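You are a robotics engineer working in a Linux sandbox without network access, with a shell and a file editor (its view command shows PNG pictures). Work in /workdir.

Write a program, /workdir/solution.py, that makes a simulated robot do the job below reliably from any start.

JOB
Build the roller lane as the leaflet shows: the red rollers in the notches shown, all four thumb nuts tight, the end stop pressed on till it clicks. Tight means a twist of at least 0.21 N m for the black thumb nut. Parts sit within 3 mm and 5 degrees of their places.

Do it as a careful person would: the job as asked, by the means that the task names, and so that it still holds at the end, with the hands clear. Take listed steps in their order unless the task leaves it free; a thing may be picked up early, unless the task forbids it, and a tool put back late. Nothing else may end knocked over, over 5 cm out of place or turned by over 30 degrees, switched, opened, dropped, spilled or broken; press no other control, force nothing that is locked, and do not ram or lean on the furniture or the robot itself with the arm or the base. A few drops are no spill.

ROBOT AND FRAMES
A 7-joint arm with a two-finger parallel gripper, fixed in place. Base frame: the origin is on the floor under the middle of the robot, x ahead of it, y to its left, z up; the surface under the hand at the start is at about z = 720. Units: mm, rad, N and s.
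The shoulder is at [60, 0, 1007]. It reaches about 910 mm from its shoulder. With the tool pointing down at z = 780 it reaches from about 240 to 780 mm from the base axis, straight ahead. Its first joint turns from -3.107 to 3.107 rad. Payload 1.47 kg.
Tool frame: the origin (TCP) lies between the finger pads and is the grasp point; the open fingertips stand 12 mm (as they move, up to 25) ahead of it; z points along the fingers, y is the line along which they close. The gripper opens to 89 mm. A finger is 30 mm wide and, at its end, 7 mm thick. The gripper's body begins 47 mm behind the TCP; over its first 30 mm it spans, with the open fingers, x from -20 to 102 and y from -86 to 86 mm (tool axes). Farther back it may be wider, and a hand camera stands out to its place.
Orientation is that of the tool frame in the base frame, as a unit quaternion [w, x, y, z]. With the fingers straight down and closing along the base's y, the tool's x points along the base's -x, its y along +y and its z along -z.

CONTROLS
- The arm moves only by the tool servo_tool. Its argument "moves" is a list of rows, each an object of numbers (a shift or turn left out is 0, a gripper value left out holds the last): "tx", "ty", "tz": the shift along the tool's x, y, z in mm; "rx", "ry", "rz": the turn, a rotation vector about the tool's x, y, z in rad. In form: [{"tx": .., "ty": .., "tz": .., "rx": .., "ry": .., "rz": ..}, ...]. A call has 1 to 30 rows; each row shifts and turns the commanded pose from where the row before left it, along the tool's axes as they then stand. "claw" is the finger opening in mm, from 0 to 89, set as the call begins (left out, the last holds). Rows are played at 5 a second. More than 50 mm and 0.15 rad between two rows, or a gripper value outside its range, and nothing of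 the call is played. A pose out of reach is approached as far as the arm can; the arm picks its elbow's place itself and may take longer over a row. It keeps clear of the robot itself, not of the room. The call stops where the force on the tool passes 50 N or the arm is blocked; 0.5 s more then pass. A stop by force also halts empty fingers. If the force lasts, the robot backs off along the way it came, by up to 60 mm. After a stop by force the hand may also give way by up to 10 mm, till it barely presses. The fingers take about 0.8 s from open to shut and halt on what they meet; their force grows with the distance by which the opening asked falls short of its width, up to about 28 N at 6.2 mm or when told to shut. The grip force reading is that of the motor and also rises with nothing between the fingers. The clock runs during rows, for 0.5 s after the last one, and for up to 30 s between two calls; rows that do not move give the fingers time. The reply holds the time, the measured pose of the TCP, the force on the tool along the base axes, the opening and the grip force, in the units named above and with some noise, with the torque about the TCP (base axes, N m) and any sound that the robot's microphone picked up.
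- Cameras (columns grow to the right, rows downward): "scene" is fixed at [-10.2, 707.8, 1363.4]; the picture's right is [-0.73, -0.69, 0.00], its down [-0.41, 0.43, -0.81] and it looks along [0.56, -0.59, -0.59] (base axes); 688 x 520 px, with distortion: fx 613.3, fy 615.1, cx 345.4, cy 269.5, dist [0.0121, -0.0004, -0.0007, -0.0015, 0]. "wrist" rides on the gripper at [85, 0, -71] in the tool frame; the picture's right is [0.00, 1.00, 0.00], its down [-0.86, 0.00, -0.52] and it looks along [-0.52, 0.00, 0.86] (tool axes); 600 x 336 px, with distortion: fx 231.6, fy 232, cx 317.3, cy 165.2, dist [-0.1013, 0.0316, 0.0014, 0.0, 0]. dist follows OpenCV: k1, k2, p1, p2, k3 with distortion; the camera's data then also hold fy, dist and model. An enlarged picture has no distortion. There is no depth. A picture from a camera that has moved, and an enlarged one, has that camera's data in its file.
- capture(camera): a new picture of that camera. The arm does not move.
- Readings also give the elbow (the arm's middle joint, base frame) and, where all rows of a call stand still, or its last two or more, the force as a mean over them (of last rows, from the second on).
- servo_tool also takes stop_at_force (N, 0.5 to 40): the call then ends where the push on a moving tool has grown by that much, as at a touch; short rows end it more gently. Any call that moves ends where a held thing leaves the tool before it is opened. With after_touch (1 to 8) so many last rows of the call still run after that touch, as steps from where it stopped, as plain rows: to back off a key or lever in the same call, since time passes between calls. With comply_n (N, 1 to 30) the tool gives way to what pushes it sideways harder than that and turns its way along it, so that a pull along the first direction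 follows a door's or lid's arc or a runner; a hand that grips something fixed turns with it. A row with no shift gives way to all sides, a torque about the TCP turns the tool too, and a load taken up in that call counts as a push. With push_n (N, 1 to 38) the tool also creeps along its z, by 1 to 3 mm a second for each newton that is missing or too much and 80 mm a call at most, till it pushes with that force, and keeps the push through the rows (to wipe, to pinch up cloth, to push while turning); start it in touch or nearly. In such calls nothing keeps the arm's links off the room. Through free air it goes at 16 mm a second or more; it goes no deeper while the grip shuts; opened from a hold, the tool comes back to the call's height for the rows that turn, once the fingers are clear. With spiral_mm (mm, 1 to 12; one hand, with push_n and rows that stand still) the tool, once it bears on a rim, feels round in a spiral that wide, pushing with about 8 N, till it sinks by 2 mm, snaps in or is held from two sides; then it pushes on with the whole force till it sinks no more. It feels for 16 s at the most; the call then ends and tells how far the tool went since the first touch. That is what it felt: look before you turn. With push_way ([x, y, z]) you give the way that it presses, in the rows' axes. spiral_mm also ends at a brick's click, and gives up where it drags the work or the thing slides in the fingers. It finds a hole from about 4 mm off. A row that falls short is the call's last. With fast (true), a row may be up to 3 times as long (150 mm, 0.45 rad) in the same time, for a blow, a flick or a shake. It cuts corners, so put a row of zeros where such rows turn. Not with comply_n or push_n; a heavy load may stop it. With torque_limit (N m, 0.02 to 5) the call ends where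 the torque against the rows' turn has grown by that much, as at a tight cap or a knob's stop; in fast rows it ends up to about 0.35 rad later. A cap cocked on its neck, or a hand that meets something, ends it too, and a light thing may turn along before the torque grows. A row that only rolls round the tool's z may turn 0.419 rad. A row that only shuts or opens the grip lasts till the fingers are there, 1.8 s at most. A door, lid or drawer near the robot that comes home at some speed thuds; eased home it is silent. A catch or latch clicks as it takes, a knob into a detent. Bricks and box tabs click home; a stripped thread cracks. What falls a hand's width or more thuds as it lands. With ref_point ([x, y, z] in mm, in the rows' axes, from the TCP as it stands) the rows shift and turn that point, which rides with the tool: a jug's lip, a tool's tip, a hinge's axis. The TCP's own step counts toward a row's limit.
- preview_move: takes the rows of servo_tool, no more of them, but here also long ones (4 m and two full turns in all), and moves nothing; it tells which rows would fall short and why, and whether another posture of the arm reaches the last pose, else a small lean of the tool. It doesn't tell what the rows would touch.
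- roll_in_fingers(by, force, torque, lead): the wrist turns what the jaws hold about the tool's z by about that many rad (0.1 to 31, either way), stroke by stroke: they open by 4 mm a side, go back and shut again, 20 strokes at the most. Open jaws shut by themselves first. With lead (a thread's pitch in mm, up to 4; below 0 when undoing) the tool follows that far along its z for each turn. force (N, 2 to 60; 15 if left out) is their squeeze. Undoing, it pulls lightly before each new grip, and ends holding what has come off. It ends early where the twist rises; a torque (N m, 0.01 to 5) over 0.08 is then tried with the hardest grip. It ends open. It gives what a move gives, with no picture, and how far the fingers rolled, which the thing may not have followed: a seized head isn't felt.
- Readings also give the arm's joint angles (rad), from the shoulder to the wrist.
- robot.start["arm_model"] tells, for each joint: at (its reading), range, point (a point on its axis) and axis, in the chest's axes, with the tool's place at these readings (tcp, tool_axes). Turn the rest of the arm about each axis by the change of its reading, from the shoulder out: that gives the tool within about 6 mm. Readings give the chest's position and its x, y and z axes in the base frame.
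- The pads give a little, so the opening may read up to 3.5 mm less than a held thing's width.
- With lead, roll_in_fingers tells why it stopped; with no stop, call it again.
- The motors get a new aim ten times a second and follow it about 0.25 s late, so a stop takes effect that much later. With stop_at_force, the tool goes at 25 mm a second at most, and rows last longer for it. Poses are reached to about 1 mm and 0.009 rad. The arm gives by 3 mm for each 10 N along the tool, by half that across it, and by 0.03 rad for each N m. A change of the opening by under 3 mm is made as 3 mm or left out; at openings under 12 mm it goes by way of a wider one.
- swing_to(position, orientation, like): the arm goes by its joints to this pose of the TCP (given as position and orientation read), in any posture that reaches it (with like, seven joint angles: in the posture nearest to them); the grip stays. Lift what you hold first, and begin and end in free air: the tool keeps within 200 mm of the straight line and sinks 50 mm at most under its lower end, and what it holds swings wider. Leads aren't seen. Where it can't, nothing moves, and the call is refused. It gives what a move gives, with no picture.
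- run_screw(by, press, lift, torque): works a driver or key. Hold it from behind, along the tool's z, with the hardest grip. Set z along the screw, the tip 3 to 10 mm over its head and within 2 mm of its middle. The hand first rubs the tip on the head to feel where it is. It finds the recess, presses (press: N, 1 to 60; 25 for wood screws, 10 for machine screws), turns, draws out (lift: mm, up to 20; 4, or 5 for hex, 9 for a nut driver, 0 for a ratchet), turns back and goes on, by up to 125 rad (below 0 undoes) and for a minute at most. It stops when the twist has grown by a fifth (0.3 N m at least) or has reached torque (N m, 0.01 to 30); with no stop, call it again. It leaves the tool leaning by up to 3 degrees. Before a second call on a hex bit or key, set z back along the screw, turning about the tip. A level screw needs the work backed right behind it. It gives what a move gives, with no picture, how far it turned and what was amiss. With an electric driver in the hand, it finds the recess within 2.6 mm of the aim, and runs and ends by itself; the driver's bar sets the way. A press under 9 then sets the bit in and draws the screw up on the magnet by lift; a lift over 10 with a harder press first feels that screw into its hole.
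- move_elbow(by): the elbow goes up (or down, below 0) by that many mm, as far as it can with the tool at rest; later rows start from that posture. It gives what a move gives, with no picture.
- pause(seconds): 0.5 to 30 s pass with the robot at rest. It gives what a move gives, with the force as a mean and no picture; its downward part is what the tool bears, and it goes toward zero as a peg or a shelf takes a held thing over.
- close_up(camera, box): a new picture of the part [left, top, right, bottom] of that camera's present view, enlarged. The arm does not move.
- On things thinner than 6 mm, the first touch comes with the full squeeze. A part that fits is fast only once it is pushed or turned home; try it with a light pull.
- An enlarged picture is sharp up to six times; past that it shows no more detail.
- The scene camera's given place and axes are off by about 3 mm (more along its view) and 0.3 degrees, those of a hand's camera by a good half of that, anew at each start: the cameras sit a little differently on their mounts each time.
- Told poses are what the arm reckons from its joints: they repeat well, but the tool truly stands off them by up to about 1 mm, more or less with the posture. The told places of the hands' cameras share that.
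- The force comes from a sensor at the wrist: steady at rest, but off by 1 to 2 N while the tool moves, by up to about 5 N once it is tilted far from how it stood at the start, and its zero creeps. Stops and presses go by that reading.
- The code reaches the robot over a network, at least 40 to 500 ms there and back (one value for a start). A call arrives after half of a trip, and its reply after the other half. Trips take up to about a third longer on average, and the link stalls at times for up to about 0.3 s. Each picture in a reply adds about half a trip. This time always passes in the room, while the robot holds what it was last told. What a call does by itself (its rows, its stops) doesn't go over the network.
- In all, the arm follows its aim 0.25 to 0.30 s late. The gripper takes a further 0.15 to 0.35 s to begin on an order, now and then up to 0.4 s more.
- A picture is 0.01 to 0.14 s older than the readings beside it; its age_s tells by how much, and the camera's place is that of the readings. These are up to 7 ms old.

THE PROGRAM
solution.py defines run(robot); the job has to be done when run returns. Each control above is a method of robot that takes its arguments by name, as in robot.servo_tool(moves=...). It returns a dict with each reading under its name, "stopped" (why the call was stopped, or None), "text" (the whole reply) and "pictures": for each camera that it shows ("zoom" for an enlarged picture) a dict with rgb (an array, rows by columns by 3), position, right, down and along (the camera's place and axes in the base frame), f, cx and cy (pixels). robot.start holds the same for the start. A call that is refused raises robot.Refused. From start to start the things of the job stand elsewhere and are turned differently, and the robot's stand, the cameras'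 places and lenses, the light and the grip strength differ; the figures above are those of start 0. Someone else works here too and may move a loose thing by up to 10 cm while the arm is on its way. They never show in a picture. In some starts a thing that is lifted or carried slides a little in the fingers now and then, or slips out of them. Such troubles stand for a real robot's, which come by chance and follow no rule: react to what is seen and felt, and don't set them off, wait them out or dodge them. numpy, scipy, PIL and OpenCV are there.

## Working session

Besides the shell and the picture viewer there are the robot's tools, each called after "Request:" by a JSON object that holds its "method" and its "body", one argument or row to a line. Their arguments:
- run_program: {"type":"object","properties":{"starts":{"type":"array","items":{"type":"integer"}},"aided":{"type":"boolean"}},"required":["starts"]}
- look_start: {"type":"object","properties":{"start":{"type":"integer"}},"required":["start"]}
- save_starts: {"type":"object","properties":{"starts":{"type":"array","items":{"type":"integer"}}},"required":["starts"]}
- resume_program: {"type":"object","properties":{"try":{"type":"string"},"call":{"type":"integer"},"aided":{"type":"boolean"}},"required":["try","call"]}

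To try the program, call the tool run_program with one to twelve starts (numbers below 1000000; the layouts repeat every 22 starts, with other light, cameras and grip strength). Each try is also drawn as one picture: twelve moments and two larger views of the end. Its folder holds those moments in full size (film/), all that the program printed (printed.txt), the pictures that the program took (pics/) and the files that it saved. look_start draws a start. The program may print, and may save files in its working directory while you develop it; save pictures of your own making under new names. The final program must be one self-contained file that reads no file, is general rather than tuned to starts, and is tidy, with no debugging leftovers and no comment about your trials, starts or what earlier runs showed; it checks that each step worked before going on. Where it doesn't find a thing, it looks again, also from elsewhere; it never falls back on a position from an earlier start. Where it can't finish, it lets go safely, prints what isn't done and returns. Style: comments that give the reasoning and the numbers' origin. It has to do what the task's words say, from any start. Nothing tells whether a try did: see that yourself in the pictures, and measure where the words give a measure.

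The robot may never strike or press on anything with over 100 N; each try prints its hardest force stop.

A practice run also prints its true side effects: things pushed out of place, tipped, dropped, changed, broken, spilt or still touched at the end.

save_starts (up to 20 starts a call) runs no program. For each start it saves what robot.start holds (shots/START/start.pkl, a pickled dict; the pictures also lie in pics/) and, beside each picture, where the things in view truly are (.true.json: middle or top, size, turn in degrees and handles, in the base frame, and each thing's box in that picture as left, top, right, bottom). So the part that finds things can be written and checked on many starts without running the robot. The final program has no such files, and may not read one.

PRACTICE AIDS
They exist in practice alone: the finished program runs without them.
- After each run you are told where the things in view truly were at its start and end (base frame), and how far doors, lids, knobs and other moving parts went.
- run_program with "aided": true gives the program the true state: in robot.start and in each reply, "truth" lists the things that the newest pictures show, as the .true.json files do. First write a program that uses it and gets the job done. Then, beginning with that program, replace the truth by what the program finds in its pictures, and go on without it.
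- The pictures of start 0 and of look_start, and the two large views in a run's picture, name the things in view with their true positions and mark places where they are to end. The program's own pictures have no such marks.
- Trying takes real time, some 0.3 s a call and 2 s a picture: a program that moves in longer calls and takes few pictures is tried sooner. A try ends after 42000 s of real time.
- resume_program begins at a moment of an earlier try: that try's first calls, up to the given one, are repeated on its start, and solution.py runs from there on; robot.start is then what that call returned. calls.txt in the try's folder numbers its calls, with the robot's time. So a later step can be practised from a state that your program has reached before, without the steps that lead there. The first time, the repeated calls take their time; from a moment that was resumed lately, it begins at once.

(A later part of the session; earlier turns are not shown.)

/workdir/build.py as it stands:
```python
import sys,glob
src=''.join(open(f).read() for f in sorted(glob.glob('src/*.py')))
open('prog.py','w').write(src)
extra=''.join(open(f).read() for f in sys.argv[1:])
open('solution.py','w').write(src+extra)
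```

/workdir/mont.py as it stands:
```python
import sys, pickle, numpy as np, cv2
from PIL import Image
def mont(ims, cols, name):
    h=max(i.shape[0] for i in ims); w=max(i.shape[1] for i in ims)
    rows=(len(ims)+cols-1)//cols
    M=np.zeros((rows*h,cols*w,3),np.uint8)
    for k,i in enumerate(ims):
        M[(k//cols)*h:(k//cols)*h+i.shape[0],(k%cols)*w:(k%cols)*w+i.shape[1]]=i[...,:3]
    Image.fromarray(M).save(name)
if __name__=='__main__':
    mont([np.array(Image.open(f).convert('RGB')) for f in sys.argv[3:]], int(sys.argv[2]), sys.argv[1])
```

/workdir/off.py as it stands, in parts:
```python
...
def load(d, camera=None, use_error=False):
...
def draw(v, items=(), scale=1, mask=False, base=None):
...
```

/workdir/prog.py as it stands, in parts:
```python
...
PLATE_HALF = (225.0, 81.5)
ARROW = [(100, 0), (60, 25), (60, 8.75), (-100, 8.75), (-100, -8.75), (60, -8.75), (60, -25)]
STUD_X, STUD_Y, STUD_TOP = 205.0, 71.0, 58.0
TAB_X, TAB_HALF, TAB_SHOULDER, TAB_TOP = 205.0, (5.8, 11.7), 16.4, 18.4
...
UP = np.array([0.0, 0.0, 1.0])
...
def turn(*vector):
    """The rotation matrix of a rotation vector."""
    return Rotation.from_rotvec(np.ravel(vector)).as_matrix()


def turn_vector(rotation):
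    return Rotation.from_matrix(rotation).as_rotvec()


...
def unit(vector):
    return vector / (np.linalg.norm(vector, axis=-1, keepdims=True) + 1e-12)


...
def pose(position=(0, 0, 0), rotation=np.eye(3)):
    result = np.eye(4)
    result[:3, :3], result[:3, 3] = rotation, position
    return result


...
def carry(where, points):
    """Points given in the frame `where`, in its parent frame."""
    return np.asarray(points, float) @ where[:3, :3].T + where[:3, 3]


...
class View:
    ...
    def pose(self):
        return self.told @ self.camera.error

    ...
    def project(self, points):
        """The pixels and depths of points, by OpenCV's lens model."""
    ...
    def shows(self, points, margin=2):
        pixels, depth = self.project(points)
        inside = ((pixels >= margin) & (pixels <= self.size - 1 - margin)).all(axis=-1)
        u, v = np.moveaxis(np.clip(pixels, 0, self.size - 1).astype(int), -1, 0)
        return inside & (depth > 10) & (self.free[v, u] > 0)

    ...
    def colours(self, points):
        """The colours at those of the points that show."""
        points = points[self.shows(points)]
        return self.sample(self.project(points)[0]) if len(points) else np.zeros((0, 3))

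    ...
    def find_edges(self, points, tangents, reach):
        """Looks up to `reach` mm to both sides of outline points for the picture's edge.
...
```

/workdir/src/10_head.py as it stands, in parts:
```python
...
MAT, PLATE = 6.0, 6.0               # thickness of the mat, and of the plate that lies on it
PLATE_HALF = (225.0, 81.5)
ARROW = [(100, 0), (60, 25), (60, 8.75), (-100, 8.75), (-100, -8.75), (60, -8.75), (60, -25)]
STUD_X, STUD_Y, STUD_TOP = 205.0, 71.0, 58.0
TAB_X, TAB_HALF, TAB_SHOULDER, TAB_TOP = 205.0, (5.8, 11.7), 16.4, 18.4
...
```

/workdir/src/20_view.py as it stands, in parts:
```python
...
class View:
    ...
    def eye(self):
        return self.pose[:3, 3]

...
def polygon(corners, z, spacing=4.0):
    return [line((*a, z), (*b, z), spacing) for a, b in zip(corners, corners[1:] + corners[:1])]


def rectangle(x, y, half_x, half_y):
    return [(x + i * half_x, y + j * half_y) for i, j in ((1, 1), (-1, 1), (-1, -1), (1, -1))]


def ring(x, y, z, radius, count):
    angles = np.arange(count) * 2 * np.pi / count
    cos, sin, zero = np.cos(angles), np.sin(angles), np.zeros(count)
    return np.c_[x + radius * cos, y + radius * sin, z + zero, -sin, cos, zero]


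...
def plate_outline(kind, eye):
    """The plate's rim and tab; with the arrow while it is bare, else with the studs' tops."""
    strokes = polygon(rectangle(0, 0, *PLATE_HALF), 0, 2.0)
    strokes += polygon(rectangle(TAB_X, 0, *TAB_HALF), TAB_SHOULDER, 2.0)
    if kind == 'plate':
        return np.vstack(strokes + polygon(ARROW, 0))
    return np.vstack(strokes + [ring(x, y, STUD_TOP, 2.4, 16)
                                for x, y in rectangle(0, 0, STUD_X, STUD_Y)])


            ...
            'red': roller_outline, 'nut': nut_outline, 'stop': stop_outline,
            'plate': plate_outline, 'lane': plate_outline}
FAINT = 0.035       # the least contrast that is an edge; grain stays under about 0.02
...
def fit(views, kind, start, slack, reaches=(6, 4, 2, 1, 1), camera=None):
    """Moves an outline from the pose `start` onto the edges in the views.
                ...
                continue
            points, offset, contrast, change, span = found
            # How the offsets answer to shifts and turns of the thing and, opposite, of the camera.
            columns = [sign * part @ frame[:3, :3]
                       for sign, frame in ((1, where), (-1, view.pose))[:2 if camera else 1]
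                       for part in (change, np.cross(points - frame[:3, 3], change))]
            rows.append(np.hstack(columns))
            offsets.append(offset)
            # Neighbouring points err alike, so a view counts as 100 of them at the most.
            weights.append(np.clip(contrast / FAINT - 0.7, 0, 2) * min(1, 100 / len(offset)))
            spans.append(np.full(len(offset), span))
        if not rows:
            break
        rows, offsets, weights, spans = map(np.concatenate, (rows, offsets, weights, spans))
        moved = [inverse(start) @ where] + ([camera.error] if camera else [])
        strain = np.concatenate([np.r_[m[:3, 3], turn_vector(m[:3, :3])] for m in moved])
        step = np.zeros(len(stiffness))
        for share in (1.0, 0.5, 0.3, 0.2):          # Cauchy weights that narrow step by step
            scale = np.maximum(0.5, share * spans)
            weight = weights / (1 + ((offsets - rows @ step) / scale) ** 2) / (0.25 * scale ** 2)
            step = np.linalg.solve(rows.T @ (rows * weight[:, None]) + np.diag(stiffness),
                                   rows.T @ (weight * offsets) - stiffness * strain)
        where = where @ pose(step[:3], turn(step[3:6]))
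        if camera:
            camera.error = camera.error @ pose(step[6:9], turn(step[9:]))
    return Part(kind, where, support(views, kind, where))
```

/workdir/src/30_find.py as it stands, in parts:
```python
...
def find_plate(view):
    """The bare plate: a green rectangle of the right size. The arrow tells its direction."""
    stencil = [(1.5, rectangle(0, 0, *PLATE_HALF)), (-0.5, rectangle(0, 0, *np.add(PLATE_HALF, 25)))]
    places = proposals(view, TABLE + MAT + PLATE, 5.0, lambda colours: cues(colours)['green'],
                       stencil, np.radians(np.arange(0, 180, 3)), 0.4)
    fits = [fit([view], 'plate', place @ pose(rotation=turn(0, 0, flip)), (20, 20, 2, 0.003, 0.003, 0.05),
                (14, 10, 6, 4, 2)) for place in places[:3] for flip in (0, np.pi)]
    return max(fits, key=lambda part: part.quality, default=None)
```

```bash
cd /workdir && cat > t1.py <<'EOF'
from off import *
s=2
V,cam=load(f'runs/009_start{s}')
T=pickle.load(open(f'runs/009_start{s}/truth.pkl','rb'))
c=np.array(max([t for t in T if t['name']=='notched rail'],key=lambda t:t['centre'][0])['centre'])+[115.4,0,-8]
P=pose(c,turn(0,0,np.pi/2))
Z=[v for v in V if 'dist' not in v.entry['pic']][1:]
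print(c)
mont([draw(v,[('plate',P)]) for v in [V[0]]+Z[:5]]+[draw(v,[('lane',P)]) for v in Z[5:]],2,'v/a.png')
EOF
python3 t1.py
```

```text
[574.4  20.  732. ]
```

View /workdir/v/a.png

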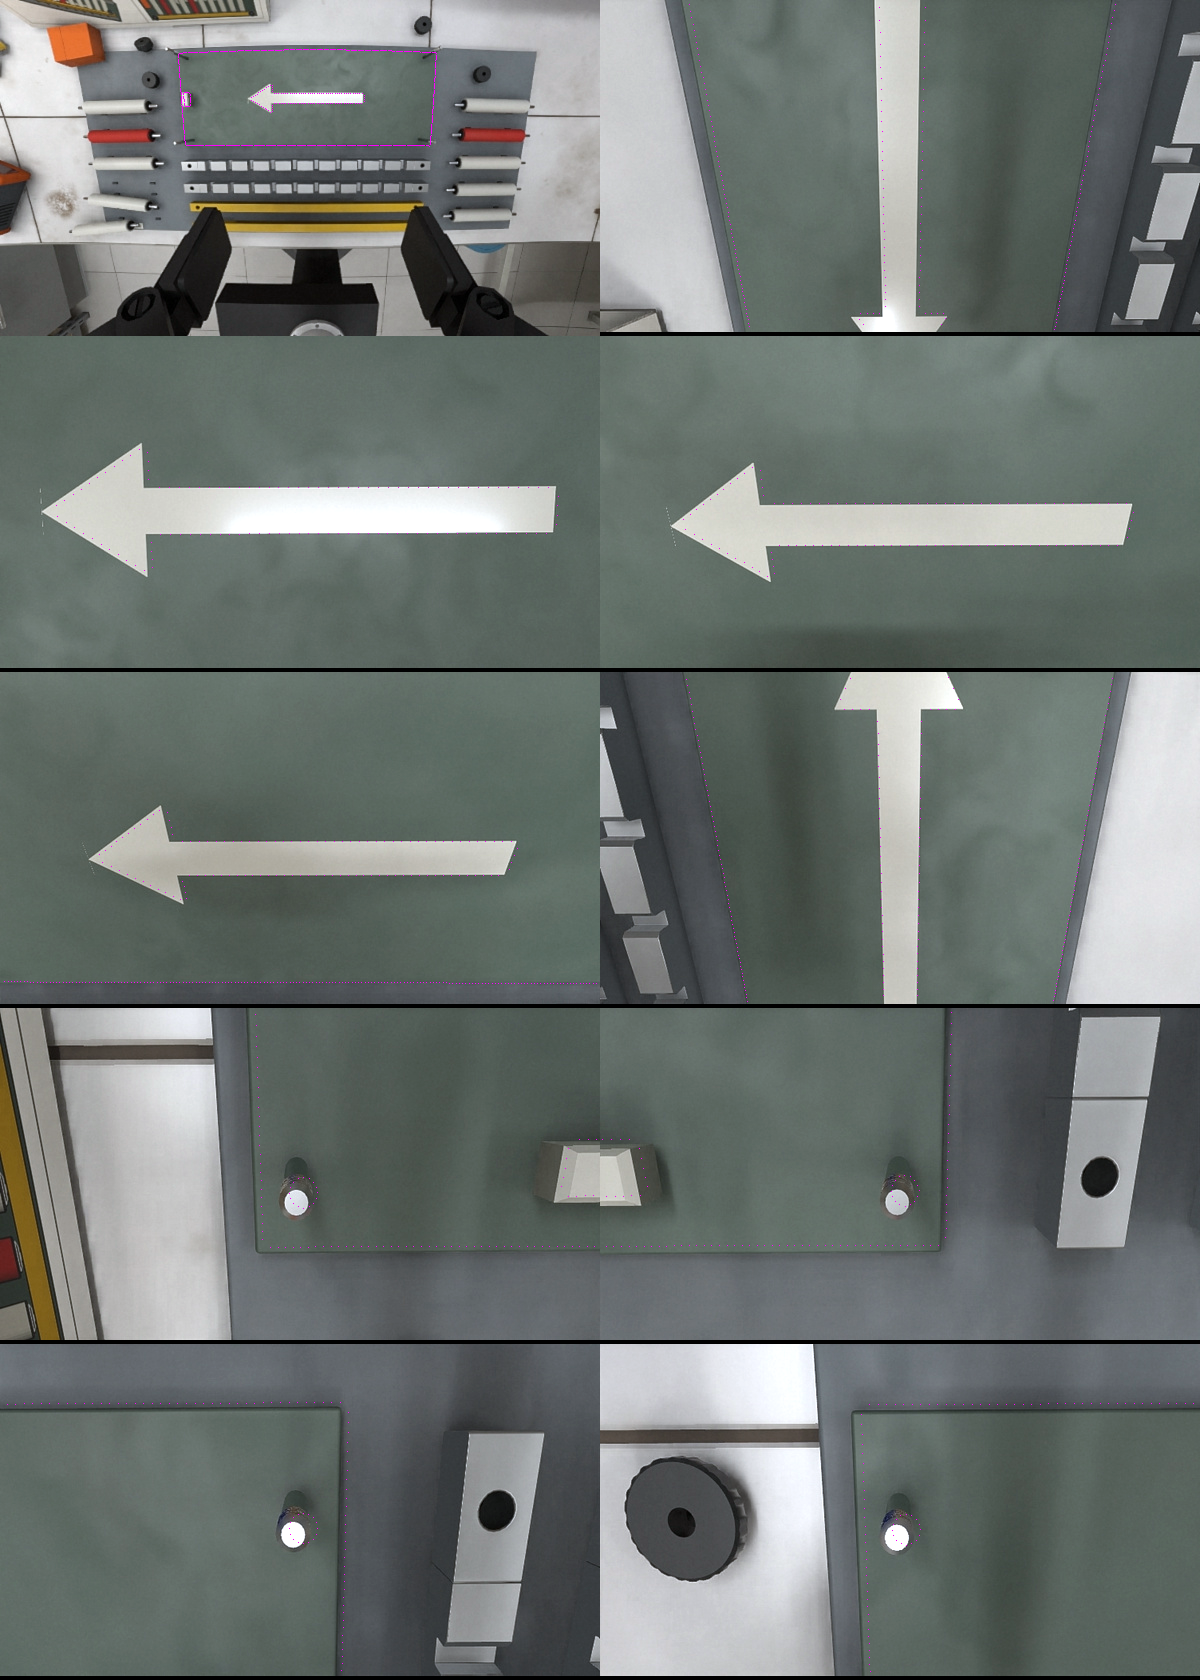

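```bash
cd /workdir && python3 - <<'EOF'
import re
p='src/20_view.py'; s=open(p).read()
s=s.replace('''    """The plate's rim and tab; with the arrow while it is bare, else with the studs' tops."""
    strokes = polygon(rectangle(0, 0, *PLATE_HALF), 0, 2.0)
    strokes += polygon(rectangle(TAB_X, 0, *TAB_HALF), TAB_SHOULDER, 2.0)
    if kind == 'plate':
        return np.vstack(strokes + polygon(ARROW, 0))
    return np.vstack(strokes + [ring(x, y, STUD_TOP, 2.4, 16)
                                for x, y in rectangle(0, 0, STUD_X, STUD_Y)])
''','''    """The arrow alone; or the plate's rim with the arrow, or with the studs' tops."""
    rim = polygon(rectangle(0, 0, *PLATE_HALF), 0)
    studs = [ring(x, y, STUD_TOP, 2.4, 24) for x, y in rectangle(0, 0, STUD_X, STUD_Y)]
    arrow = polygon(ARROW, 0, 2.0)
    return np.vstack({'arrow': arrow, 'plate': arrow + rim + studs, 'lane': rim + studs}[kind])
''')
s=s.replace("'plate': plate_outline, 'lane': plate_outline}","'arrow': plate_outline, 'plate': plate_outline, 'lane': plate_outline}")
s=s.replace('''            # Neighbouring points err alike, so a view counts as 100 of them at the most.
            weights.append(np.clip(contrast / FAINT - 0.7, 0, 2) * min(1, 100 / len(offset)))''','''            # Neighbouring points err alike, so a view counts as 12 of them at the most.
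            weights.append(np.clip(contrast / FAINT / 2 - 0.3, 0, 1) * min(1, 12 / len(offset)))''')
s=s.replace("/ (0.25 * scale ** 2)","/ scale ** 2")
open(p,'w').write(s)
p='src/30_find.py'; s=open(p).read()
s=s.replace("fit([view], 'plate', place","fit([view], 'arrow', place").replace("(14, 10, 6, 4, 2))","(8, 6, 4, 3, 2))")
open(p,'w').write(s)
EOF
python3 build.py && cat > t1.py <<'EOF'
from off import *
import time
R={}
for s in range(12):
    V,cam=load(f'runs/009_start{s}')
    T=pickle.load(open(f'runs/009_start{s}/truth.pkl','rb'))
    c=np.array(max([t for t in T if t['name']=='notched rail'],key=lambda t:t['centre'][0])['centre'])+[115.4,0,-8]
    t0=time.time(); p=find_plate(V[0]); t1=time.time()
    Z=[v for v in V if 'dist' not in v.entry['pic']][1:]
    q=fit(Z[:5],'arrow',p.pose,(5,5,3,.003,.003,.02),(6,4,3,2,1,1),cam)
    e1=cam.error.copy()
    q2=fit(Z,'plate',q.pose,(5,5,3,.003,.003,.02),(2,1,1),cam)
    l=fit(Z[5:],'lane',q2.pose,(2,2,2,.003,.003,.01),(2,1,1))
    f=lambda w:np.r_[w[:3,3]-c,1000*turn_vector(w[:3,:3]@turn(0,0,-np.pi/2))]
    g=lambda e:np.r_[e[:3,3],1000*turn_vector(e[:3,:3])]
    print(s,'%.1fs'%(t1-t0),f(p.pose),round(p.quality,2),'|',f(q.pose),round(q.quality,2),g(e1))
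    print('      ',f(q2.pose),round(q2.quality,2),g(cam.error),'|',f(l.pose),round(l.quality,2))
    R[s]=(q2.pose,cam.error)
pickle.dump(R,open('cal.pkl','wb'))
EOF
python3 t1.py
```

```text
0 0.2s [ 2.82 -0.29  0.82  0.03 -0.04  3.26] 1.0 | [ 0.04 -0.15 -0.09  0.42 -0.35  4.79] 1.0 [-1.01  1.29  1.71 -0.83  3.34 -1.65]
       [ 0.04 -0.03 -0.19 -1.67 -2.48  1.27] 0.81 [-0.05  2.24  1.2   2.32 -1.7   0.31] | [-0.08 -0.07 -1.51 -1.52 -1.83  0.02] 0.82
1 0.2s [-2.91 -0.28  0.37 -0.    0.   -0.71] 1.0 | [-1.16 -0.19 -0.07 -0.17  0.06  1.06] 1.0 [-1.53 -1.44  0.36  0.35  3.09 -0.1 ]
       [-1.16  0.29 -0.11 -0.55 -0.12 -0.46] 0.83 [-0.87  0.35 -0.69  6.18 -0.12  0.37] | [-1.17  0.24 -2.68 -1.08 -0.07 -0.43] 0.97
2 0.2s [ 0.81  2.8   0.61  0.03 -0.03  2.45] 1.0 | [ 0.81  0.73  0.16  1.17 -0.08  0.87] 1.0 [ 0.16 -1.03  0.9   0.49  3.19  3.01]
       [ 0.82  0.99  0.18 -1.15 -2.18  1.25] 0.83 [ 0.41 -0.1   0.15  3.1   2.44  1.87] | [ 0.78  1.02 -1.06 -1.2  -1.29  0.92] 0.83
3 0.2s [ 1.15  0.26 -0.25  0.   -0.   -0.34] 1.0 | [-0.11 -0.68 -0.35 -0.12 -0.7   2.44] 0.97 [ 1.54  0.38 -3.45 -2.62  1.76 -2.8 ]
       [-0.12 -0.39 -0.45 -3.16 -1.94 -0.12] 0.66 [ 0.78  2.21 -4.07  3.74  3.91  1.02] | [-0.31 -0.43 -3.7  -4.38 -1.35 -0.94] 0.85
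4 0.2s [-1.48 -2.7   0.12  0.04 -0.03 -2.84] 1.0 | [-0.84 -0.28  0.1  -0.24  0.34 -2.9 ] 1.0 [-2.36 -0.25 -0.51 -0.13 -0.54 -0.3 ]
       [-0.88 -0.24  0.15 -0.5   1.67 -0.46] 0.83 [-1.91  0.42 -0.94  1.67 -1.44 -3.51] | [-1.07  0.23 -4.76 -3.22  1.62  0.56] 1.0
5 0.2s [-3.17  0.7  -0.    0.13 -0.05 -2.87] 1.0 | [-0.91 -0.27 -0.95  1.19  0.1  -1.98] 1.0 [-0.53 -1.67 -2.38  0.83  1.17  0.17]
       [-0.95 -0.09 -1.03 -0.38  0.55 -0.98] 0.62 [-0.44 -0.64 -3.19  3.68  1.18 -0.92] | [-1.    0.49 -6.62 -4.59  1.17 -0.82] 1.0
6 0.2s [ 0.63 -1.12  0.5   0.03 -0.02  0.05] 1.0 | [-0.37 -0.51 -0.31 -0.25 -0.11 -1.99] 1.0 [-1.22 -0.34  1.42 -1.78  0.7   0.97]
       [-0.37 -0.21 -0.44 -3.41 -1.26  0.26] 0.75 [-0.41  1.64  0.65  5.05 -1.67 -2.28] | [-0.25  0.32 -4.   -4.61 -0.44  0.62] 0.86
7 0.2s [ 1.78  1.18  0.79 -0.04  0.01  1.47] 1.0 | [-0.39 -0.05 -0.28  0.34  0.33  1.27] 1.0 [-0.07  0.89  1.82 -0.82  1.99  2.24]
       [-0.43  0.04 -0.37 -2.09  0.73  0.19] 0.84 [ 0.8   2.54  1.5   5.07 -1.47  1.25] | [-0.36  0.16 -2.75 -4.29  0.27 -0.09] 0.85
8 0.2s [-1.26 -2.25  0.19  0.03  0.01 -4.02] 1.0 | [-0.18 -1.08 -0.37  0.02 -0.26 -3.06] 1.0 [-1.81 -1.56 -0.71  1.04  1.61  0.19]
       [-0.2  -0.8  -0.44 -1.65  0.25 -0.59] 0.81 [-1.21 -0.51 -1.71  3.7   0.15 -3.24] | [-0.21 -0.19 -3.78 -3.32  0.66 -0.74] 0.83
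9 0.2s [ 1.42  2.26  0.67 -0.   -0.07 -5.04] 1.0 | [-0.64  0.42 -0.48  0.77 -0.1  -2.1 ] 1.0 [-0.1   0.24  2.19 -2.59  2.93  0.69]
       [-0.69  0.52 -0.51 -0.47  0.74 -1.18] 0.7 [ 0.22  1.56  1.74  1.86  2.12 -0.54] | [-0.81  0.7  -6.06 -3.08  0.65 -0.  ] 0.97
10 0.2s [-1.95  1.94  0.38  0.04  0.01 -2.12] 1.0 | [-0.12 -0.56  0.73  0.35  0.22 -1.11] 1.0 [-0.08 -1.15 -1.96  0.78  5.45  0.77]
       [-0.14 -0.37  0.55 -2.56  0.86 -0.87] 0.81 [ 0.33  0.07 -2.8   4.43  3.94 -0.11] | [-0.17  0.3  -3.36 -4.33  1.08 -1.06] 0.95
11 0.2s [ 1.11 -0.13  0.89 -0.01 -0.08 -2.06] 1.0 | [-0.83 -0.7  -0.52  0.78  0.17 -0.09] 1.0 [-1.65  0.17  3.65 -1.36  4.8   1.18]
       [-0.89 -0.61 -0.62 -1.85  0.06  0.19] 0.82 [-0.66  1.2   3.03  1.61  0.98 -0.46] | [-0.87 -0.58 -1.4  -3.41 -0.6   0.25] 0.81
```

```bash
cd /workdir && cat > ba2.py <<'EOF'
from off import *
from scipy.optimize import least_squares
from scipy.sparse import lil_matrix
R=pickle.load(open('cal.pkl','rb'))
names=['tip','base','hh','sh','tail','px','py','pz','sx','sy','sz','sr']
g0=np.array([100,60,25,8.75,-100,225,81.5,0,205,71,58,2.4])
def model(g):
    tip,base,hh,sh,tail,px,py,pz,sx,sy,sz,sr=g
    A=[(tip,0),(base,hh),(base,sh),(tail,sh),(tail,-sh),(base,-sh),(base,-hh)]
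    out=[];tag=[]
    def ln(a,b,n,t):
        a,b=np.array(a,float),np.array(b,float)
        out.append(np.c_[a+np.outer((np.arange(n)+1)/(n+1),b-a),np.tile(unit(b-a),(n,1))]);tag.extend([t]*n)
    for k,(a,b) in enumerate(zip(A,A[1:]+A[:1])): ln((*a,0),(*b,0),[12,5,25,6,25,5,12][k],0)
    P=rectangle(0,0,px,py)
    for k,(a,b) in enumerate(zip(P,P[1:]+P[:1])): ln((*a,pz),(*b,pz),[70,30,70,30][k],1)
    for x,y in rectangle(0,0,sx,sy): out.append(ring(x,y,sz,sr,20)); tag.extend([2]*20)
    return np.vstack(out),np.array(tag)
data=[]
M,tag=model(g0)
for s in range(12):
    V,cam=load(f'runs/009_start{s}')
    Z=[v for v in V if 'dist' not in v.entry['pic']][1:]
    P,cam.error=R[s]
    for k,v in enumerate(Z):
        w=fit([v],'plate',P,(1,1,.01,1e-5,1e-5,.002),(2,1,1)).pose
        pts=carry(w,M[:,:3]); tg=M[:,3:]@w[:3,:3].T
        idx=np.nonzero(v.shows(pts,5))[0]
        off,con,ch,sp=v.find_edges(pts[idx],tg[idx],1.3)
        px=v.project(pts[idx])[0]; al=unit(v.project(pts[idx]+.2*tg[idx])[0]-px); ac=al[:,::-1]*(1,-1)
        ok=con>.04
        data.append((s,k,v,idx[ok],(px+off[:,None]*ac)[ok],ac[ok]))
NG=len(g0)
def res(x,split=False):
    g=g0+x[:NG]; M,_=model(g); out=[]
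    for j,(s,k,v,idx,e,ac) in enumerate(data):
        p=x[NG+10*s:NG+10*s+10]; d=x[NG+120+3*j:NG+120+3*j+3]
        v.camera.error=pose(p[:3],turn(p[3:6]/1000))
        w=pose(R[s][0][:3,3]+p[6:9]+d,turn(0,0,np.pi/2+p[9]/1000))
        px,dep=v.project(carry(w,M[idx,:3]))
        out.append(((px-e)*ac).sum(1)*dep/v.focal[0]/.15*np.where(tag[idx]==1,.3,.5))
    if split: return out
    return np.concatenate(out+[x[:NG]/3,(x[NG:NG+120].reshape(12,10)/[2,2,2,4,4,4,9,9,9,9]).ravel(),x[NG+120:]/.2])
n=NG+120+3*len(data); x=np.zeros(n)
for s in range(12): e=R[s][1]; x[NG+10*s:NG+10*s+6]=np.r_[e[:3,3],1000*turn_vector(e[:3,:3])]
m=len(res(x)); S=lil_matrix((m,n),dtype=int); r=0
for j,(s,k,v,idx,e,ac) in enumerate(data):
    S[r:r+len(idx),:NG]=1; S[r:r+len(idx),NG+10*s:NG+10*s+10]=1; S[r:r+len(idx),NG+120+3*j:NG+120+3*j+3]=1; r+=len(idx)
for i in range(n): S[r+i,i]=1
from scipy.optimize._numdiff import approx_derivative, group_columns
grp=group_columns(S)
for it in range(8):
    f=res(x); J=approx_derivative(res,x,method='2-point',abs_step=1e-3,sparsity=(S,grp)).toarray()
    w=np.ones(m); w[:r]=1/(1+(f[:r]/(3 if it<3 else .7))**2)
    x-=np.linalg.solve(J.T@(J*w[:,None]),J.T@(w*f))
print(dict(zip(names,np.round(g0+x[:NG],2))))
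P=x[NG:NG+120].reshape(12,10).copy()
for s in range(12): P[s,6:9]+=R[s][0][:3,3]
print(P); print('mean',P.mean(0),'sd',P.std(0))
D=x[NG+120:].reshape(-1,3)
for k in range(9):
    i=[j for j,d in enumerate(data) if d[1]==k and d[0]!=4]; print(k,D[i].mean(0),D[i].std(0))
o=res(x,True)
for t in range(3):
    a=np.concatenate([r_[tag[d[3]]==t] for r_,d in zip(o,data)])*.15/(.3 if t==1 else .5); print(t,len(a),np.percentile(np.abs(a),[50,75,90]))
pickle.dump({s:(pose(P[s,6:9],turn(0,0,np.pi/2+P[s,9]/1000)),pose(P[s,:3],turn(P[s,3:6]/1000))) for s in range(12)},open('cal2.pkl','wb'))
EOF
time python3 ba2.py
```

```text
{'tip': np.float64(101.08), 'base': np.float64(60.36), 'hh': np.float64(25.45), 'sh': np.float64(8.72), 'tail': np.float64(-100.27), 'px': np.float64(224.58), 'py': np.float64(81.33), 'pz': np.float64(0.08), 'sx': np.float64(205.0), 'sy': np.float64(70.98), 'sz': np.float64(59.62), 'sr': np.float64(1.99)}
[[  -0.58    1.07    0.58   -3.3     0.03    2.14  574.44   19.56  731.87    0.14]
 [  -0.8     0.06   -0.3     5.75   -0.44    0.13  523.26  -80.31  731.79   -0.31]
 [   0.44   -0.46   -0.17    1.2     1.9     2.72  575.16   20.56  732.33    0.84]
 [   1.16    1.45   -4.09    0.48    1.65    0.08  524.19   69.08  731.44   -0.5 ]
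 [  -1.7     0.62   -1.42    1.82   -2.47   -3.79  623.51   69.54  732.     -0.02]
 [   0.04   -0.9    -3.55    2.27   -1.15   -1.53  623.47 -130.36  730.93   -0.87]
 [  -0.22    0.14    0.28   -1.26   -2.48   -2.76  574.1    19.37  731.61    0.49]
 [   0.78    1.67    0.8     0.74   -1.85    2.14  524.02  -80.24  731.69    0.03]
 [  -0.94   -1.6    -2.21   -0.91   -1.53   -3.15  524.25   18.9   731.62   -0.74]
 [   0.22    1.39    1.43    0.33    2.3    -1.42  623.67  -29.86  731.54   -0.19]
 [   0.3    -0.84   -3.25    0.62    3.67    0.45  524.31   19.32  732.58   -1.03]
 [  -0.89    0.02    2.42   -3.98    2.27   -0.28  623.58  -30.94  731.48    0.24]]
mean [ -0.18   0.22  -0.79   0.31   0.16  -0.44 569.83  -9.62 731.74  -0.16] sd [ 0.79  1.    2.01  2.45  2.03  2.06 42.93 59.26  0.41  0.54]
0 [ 0.04 -0.   -0.02] [0.12 0.1  0.07]
1 [-0.    0.07  0.01] [0.03 0.17 0.09]
2 [ 0.01 -0.05 -0.02] [0.09 0.07 0.07]
3 [-0.02 -0.03  0.03] [0.04 0.15 0.15]
4 [ 0.    0.01 -0.  ] [0.06 0.09 0.06]
5 [ 0.01 -0.03 -0.01] [0.07 0.09 0.02]
6 [-0.03  0.04  0.  ] [0.07 0.16 0.03]
7 [-0.    0.02 -0.03] [0.06 0.13 0.04]
8 [-0.   -0.02  0.03] [0.06 0.14 0.04]
0 4546 [0.03 0.06 0.1 ]
1 2450 [0.1  0.22 0.42]
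2 920 [0.06 0.1  0.16]
real	0m6.301s
user	0m6.622s
sys	0m0.898s
```

```bash
cd /workdir && python3 - <<'EOF'
p='src/10_head.py'; s=open(p).read()
s=s.replace("PLATE_HALF = (225.0, 81.5)","PLATE_HALF = (224.6, 81.3)")
s=s.replace("ARROW = [(100, 0), (60, 25), (60, 8.75), (-100, 8.75), (-100, -8.75), (60, -8.75), (60, -25)]",
"ARROW = [(101.1, 0), (60.4, 25.4), (60.4, 8.7), (-100.3, 8.7), (-100.3, -8.7), (60.4, -8.7),\n         (60.4, -25.4)]")
s=s.replace("205.0, 71.0, 58.0","205.0, 71.0, 59.7")
open(p,'w').write(s)
p='src/20_view.py'; s=open(p).read()
s=s.replace("ring(x, y, STUD_TOP, 2.4, 24)","ring(x, y, STUD_TOP, 2.0, 40)")
open(p,'w').write(s)
EOF
python3 build.py && cat > t1.py <<'EOF'
from off import *
import time
C=pickle.load(open('cal2.pkl','rb'))
for s in range(12):
    V,cam=load(f'runs/009_start{s}')
    p=find_plate(V[0])
    Z=[v for v in V if 'dist' not in v.entry['pic']][1:]
    q=fit(Z[:5],'arrow',p.pose,(5,5,3,.001,.001,.02),(6,4,3,2,1,1),cam)
    e1=cam.error.copy()
    q2=fit(Z,'plate',q.pose,(5,5,3,.001,.001,.02),(2,1.5,1,1),cam)
    l=fit(Z[5:],'lane',q2.pose,(2,2,.3,.0005,.0005,.01),(2,1,1))
    f=lambda w:np.r_[w[:3,3]-C[s][0][:3,3],1000*turn_vector(w[:3,:3]@C[s][0][:3,:3].T)]
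    g=lambda e:np.r_[e[:3,3]-C[s][1][:3,3],1000*turn_vector(e[:3,:3]@C[s][1][:3,:3].T)]
    print(s,f(q2.pose),round(q2.quality,2),g(cam.error),'|',f(l.pose),round(l.quality,2))
EOF
python3 t1.py
cat > t2.py <<'EOF'
from off import *
C=pickle.load(open('cal2.pkl','rb'))
ims=[]
for s in (1,3,5,7):
    V,cam=load(f'runs/009_start{s}'); cam.error=C[s][1]
    ims+= [draw(v) for v in V[1:7] if v.eye[0]>0][:6]
mont(ims,3,'v/a.png')
EOF
python3 t2.py
```

```text
0 [ 0.05  0.19 -0.    0.19 -0.25 -0.14] 0.87 [-0.06  0.59 -0.03  2.55 -0.07  0.37] | [ 0.04  0.23 -0.14  0.36 -0.23 -0.12] 1.0
1 [-0.02 -0.03  0.08 -1.08  0.13 -0.02] 0.88 [ 0.04 -0.07 -0.05 -0.5  -0.18  0.01] | [-0.02 -0.02 -0.12 -1.31  0.13 -0.02] 1.0
2 [ 0.08 -0.1  -0.05  1.34 -0.44  0.1 ] 0.92 [-0.23 -0.33  0.21 -0.9   0.99  0.07] | [ 0.07 -0.09 -0.01  1.65 -0.42  0.09] 1.0
3 [ 0.11 -0.07  0.16 -0.02 -0.47 -0.21] 0.95 [-0.53  0.   -0.04  0.26  2.53  1.39] | [ 0.06 -0.05  0.07  0.14 -0.38 -0.27] 1.0
4 [ 0.05  0.03  0.17 -0.23  0.15  0.17] 0.83 [-0.19  0.32 -0.26  1.26  0.88  0.08] | [ 0.03  0.06  0.03 -0.15  0.23  0.2 ] 1.0
5 [ 0.   -0.13  0.12 -0.6   0.27 -0.01] 0.89 [-0.1  -0.15 -0.   -0.61  0.71  0.11] | [-0.02 -0.19  0.13 -1.01  0.39 -0.02] 1.0
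6 [-0.02  0.09  0.04 -0.25  0.02  0.05] 0.88 [ 0.17  0.24 -0.1   0.86 -0.84 -0.19] | [-0.    0.14 -0.14 -0.12 -0.    0.06] 1.0
7 [ 0.01  0.05  0.04 -0.42 -0.1   0.01] 0.92 [ 0.06  0.25 -0.04  1.1  -0.25 -0.24] | [ 0.02  0.06 -0.11 -0.49 -0.13  0.01] 1.0
8 [ 0.    0.05 -0.01  0.17 -0.03  0.03] 0.82 [-0.11 -0.07 -0.19 -0.72  0.52  0.18] | [-0.    0.09 -0.1   0.35  0.03  0.02] 1.0
9 [ 0.09  0.03  0.03 -0.2  -0.06  0.14] 0.92 [-0.17  0.31 -0.01  1.87  0.67 -0.  ] | [ 0.08  0.03 -0.16 -0.37  0.01  0.12] 1.0
10 [ 0.02  0.12  0.07  0.37 -0.02  0.04] 0.81 [-0.07  0.24 -0.2   0.57  0.28  0.04] | [ 0.    0.17 -0.06  0.55  0.05  0.03] 1.0
11 [ 0.01  0.15 -0.04  0.31  0.08 -0.02] 0.81 [ 0.06  0.34 -0.08  1.51 -0.63 -0.15] | [ 0.01  0.17 -0.08  0.39  0.07 -0.01] 1.0
```

View /workdir/v/a.png

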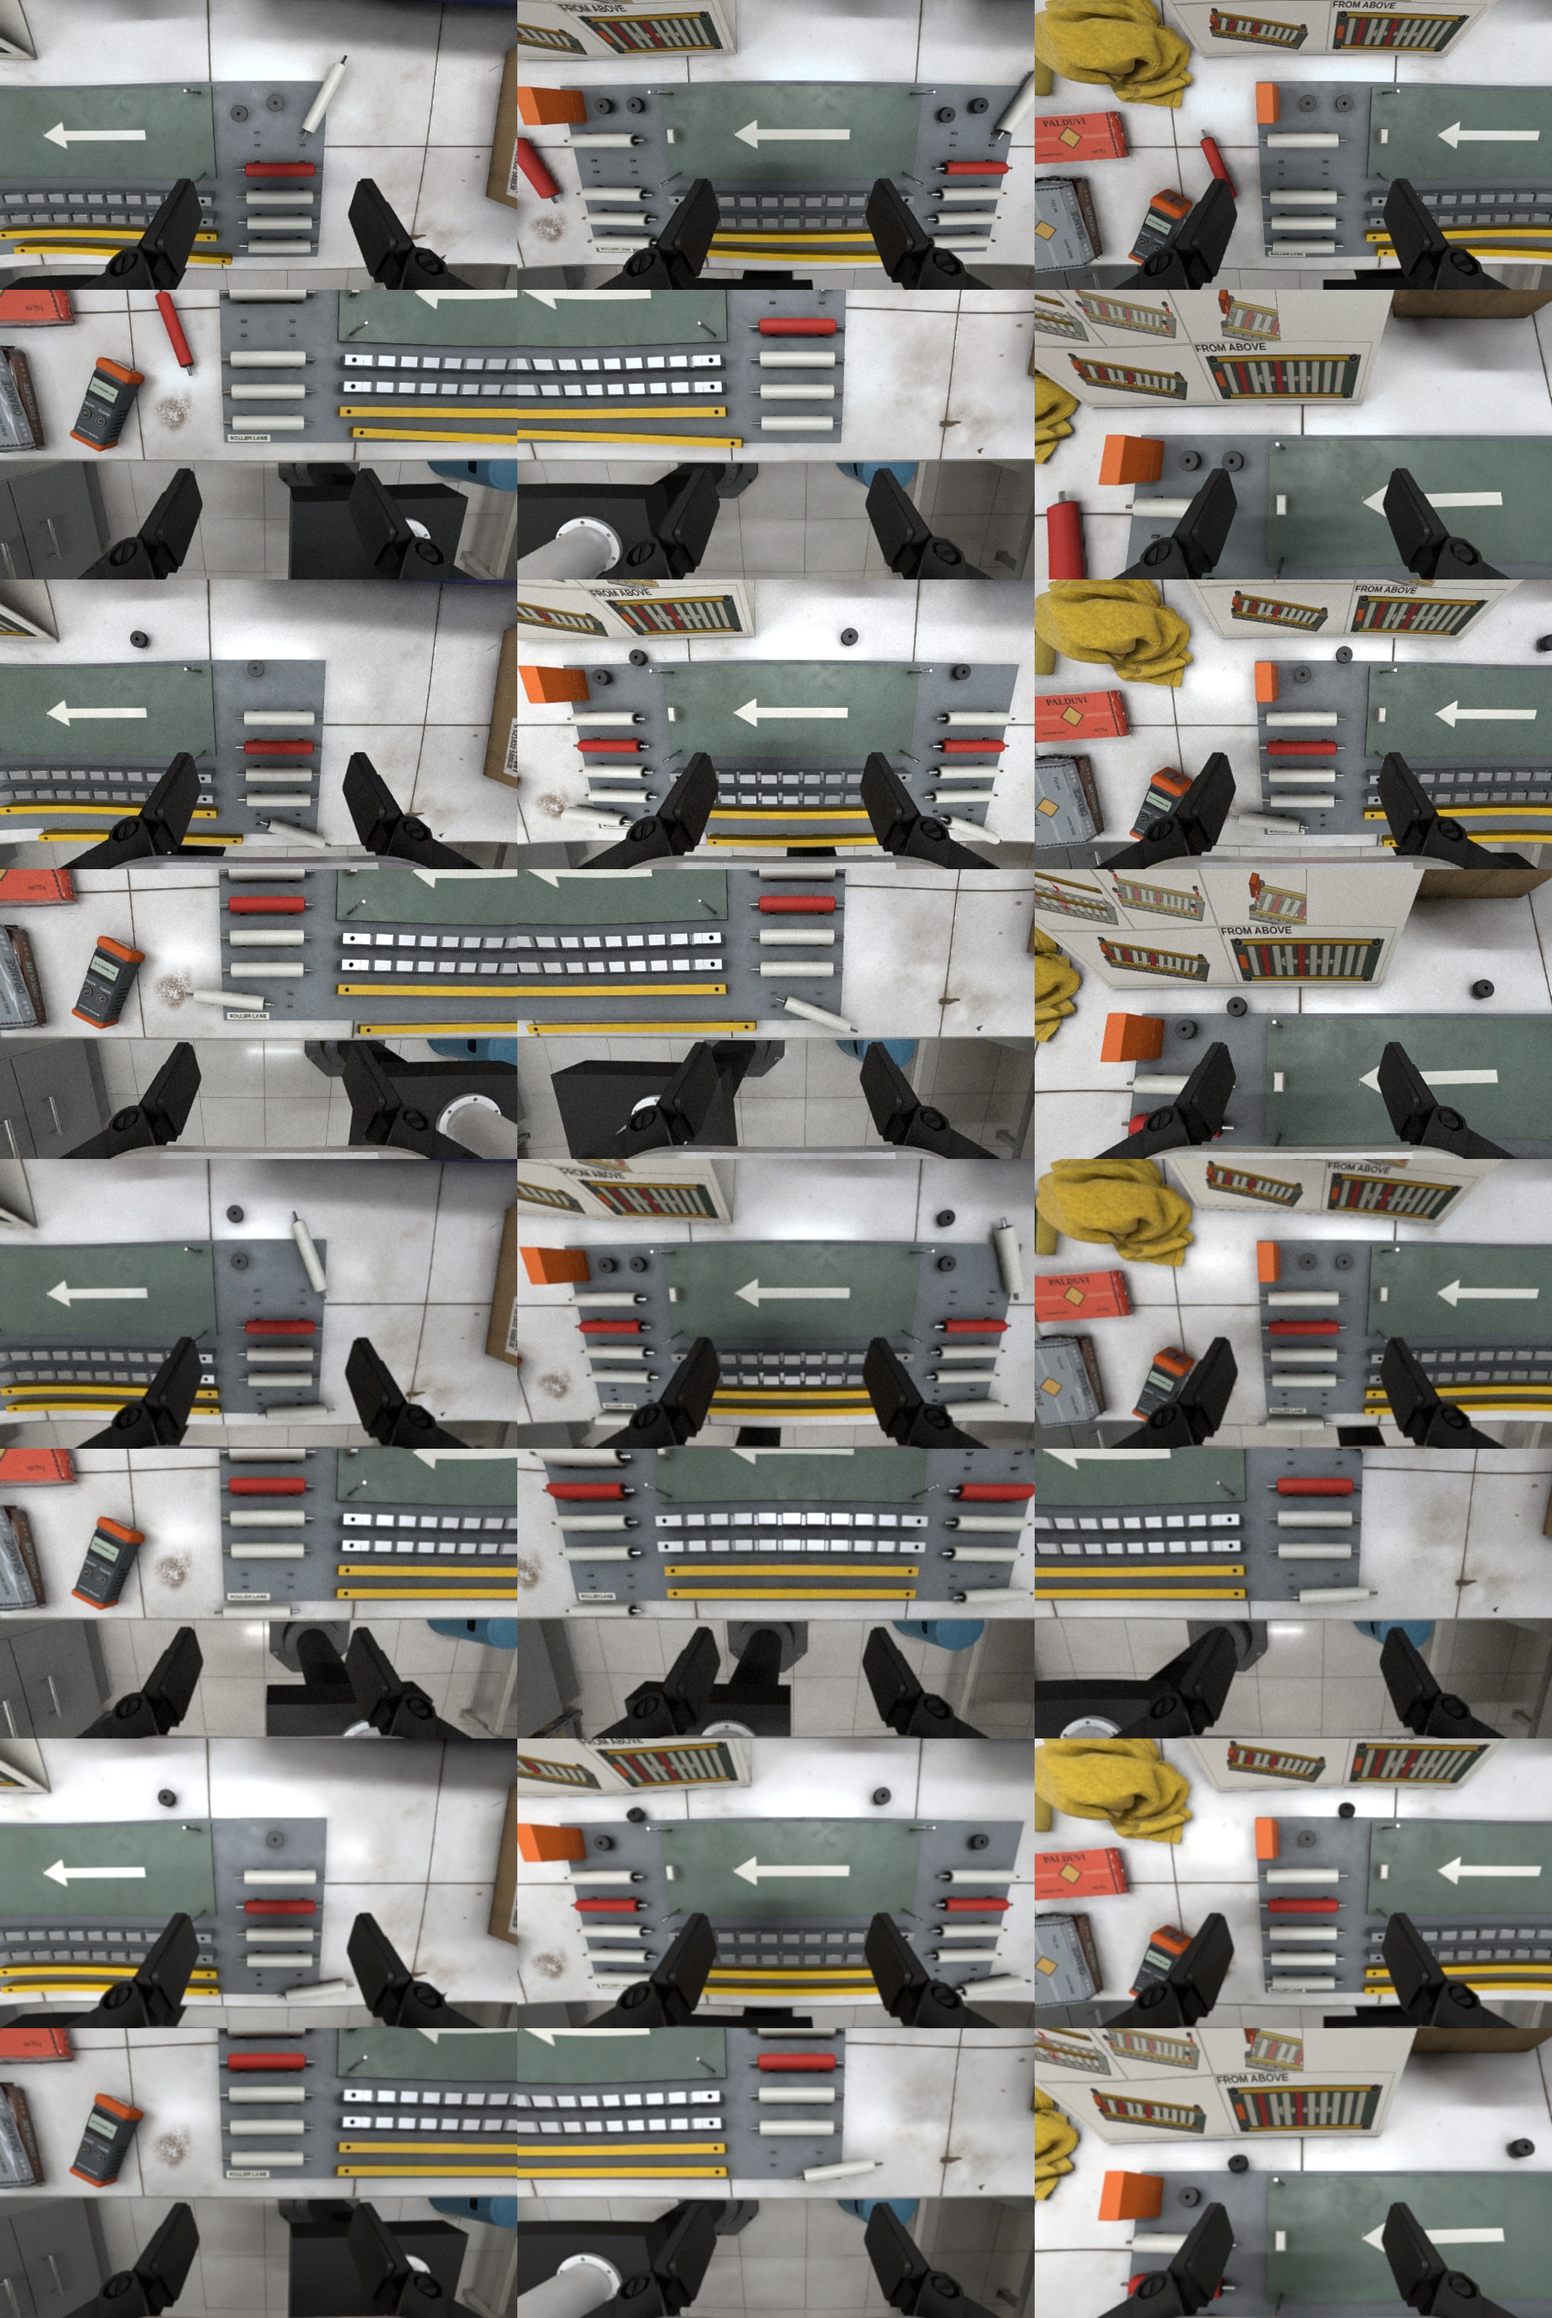

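```bash
cd /workdir && cat > t3.py <<'EOF'
from off import *
import json
C=pickle.load(open('cal2.pkl','rb'))
KIND={'notched rail':'rail','yellow guide':'guide','white roller':'white','red brake roller':'red','black thumb nut':'nut'}
def truth(s):
    seen={}
    L=list(pickle.load(open(f'runs/009_start{s}/truth.pkl','rb')))
    for c in ('scene','wrist'): L+=json.load(open(f'shots/{s}/pics/000_{c}.true.json'))['things']
    for t in L:
        k=KIND.get(t['name'], 'stop' if 'end stop' in t['name'] else None)
        if k: seen[(k,tuple(np.round(t['centre'])))]=(k,np.array(t['centre'],float),t['yaw'],t['tilt'])
    return list(seen.values())
if __name__=='__main__':
    rows={}
    for s in range(12):
        V,cam=load(f'runs/009_start{s}'); cam.error=C[s][1]
        T=truth(s); print(s,len(T),end='; ')
        for v in V[1:7]:
            if 'dist' not in v.entry['pic']: continue
            for k,c,yaw,tilt in T:
                d=np.array([np.cos(np.radians(yaw)),np.sin(np.radians(yaw)),0])
                p=c+np.outer([-1,-.5,0,.5,1],d)*{'nut':7,'stop':8}.get(k,40)+UP*{'rail':14,'guide':8,'nut':8}.get(k,0)
                if np.hypot(*(c-v.eye)[:2])>1.0*(v.eye[2]-c[2]): continue
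                col=v.colours(p)
                if len(col)>3:
                    r,g,b=np.log(np.median(col,0)+8); rows.setdefault(k,[]).append((r-g,g-b,np.exp(g)-8))
            P=C[s][0]
            for k,p in (('plate',[(150,40,0),(-150,-40,0),(0,50,0)]),('mat',[(240,0,-6),(-240,100,-6),(240,100,-6)]),('table',[(-500,0,-12),(-100,-130,-12),(-450,-130,-12)])):
                for col in v.colours(carry(P,p)):
                    r,g,b=np.log(col+8); rows.setdefault(k,[]).append((r-g,g-b,np.exp(g)-8))
    print()
    for k,r in rows.items(): print(k,len(r),*[np.percentile(np.array(r)[:,i],[1,10,50,90,99]) for i in range(3)])
EOF
python3 t3.py
```

```text
0 16; 1 16; 2 16; 3 16; 4 16; 5 16; 6 16; 7 16; 8 16; 9 16; 10 16; 11 16; 
red 47 [0.92 0.94 0.99 1.02 1.04] [0.03 0.06 0.08 0.11 0.13] [40.07 42.1  54.91 66.58 73.55]
white 173 [-0.02 -0.01 -0.    0.    0.01] [0.   0.01 0.03 0.03 0.05] [149.49 160.75 202.57 241.98 251.46]
plate 156 [-0.14 -0.13 -0.12 -0.1  -0.09] [0.02 0.04 0.06 0.07 0.09] [ 83.36  96.92 110.79 128.63 143.62]
mat 120 [-0.07 -0.06 -0.04 -0.04 -0.03] [-0.06 -0.05 -0.04 -0.03 -0.01] [ 88.07  97.21 116.32 131.84 155.9 ]
table 71 [-0.02 -0.02 -0.    0.01  0.01] [-0.05 -0.03 -0.01  0.    0.01] [ 45.54 173.25 210.99 242.88 260.06]
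rail 62 [-0.04 -0.03 -0.02 -0.01  0.  ] [-0.04 -0.03 -0.02 -0.    0.03] [106.25 129.19 188.04 261.96 328.17]
guide 78 [0.17 0.18 0.19 0.2  0.22] [0.85 0.89 1.03 1.32 1.48] [138.48 149.26 173.56 198.13 210.63]
nut 54 [-0.05 -0.04 -0.01  0.01  0.03] [-0.04 -0.03 -0.02  0.01  0.03] [35.04 45.07 62.95 80.06 89.08]
```

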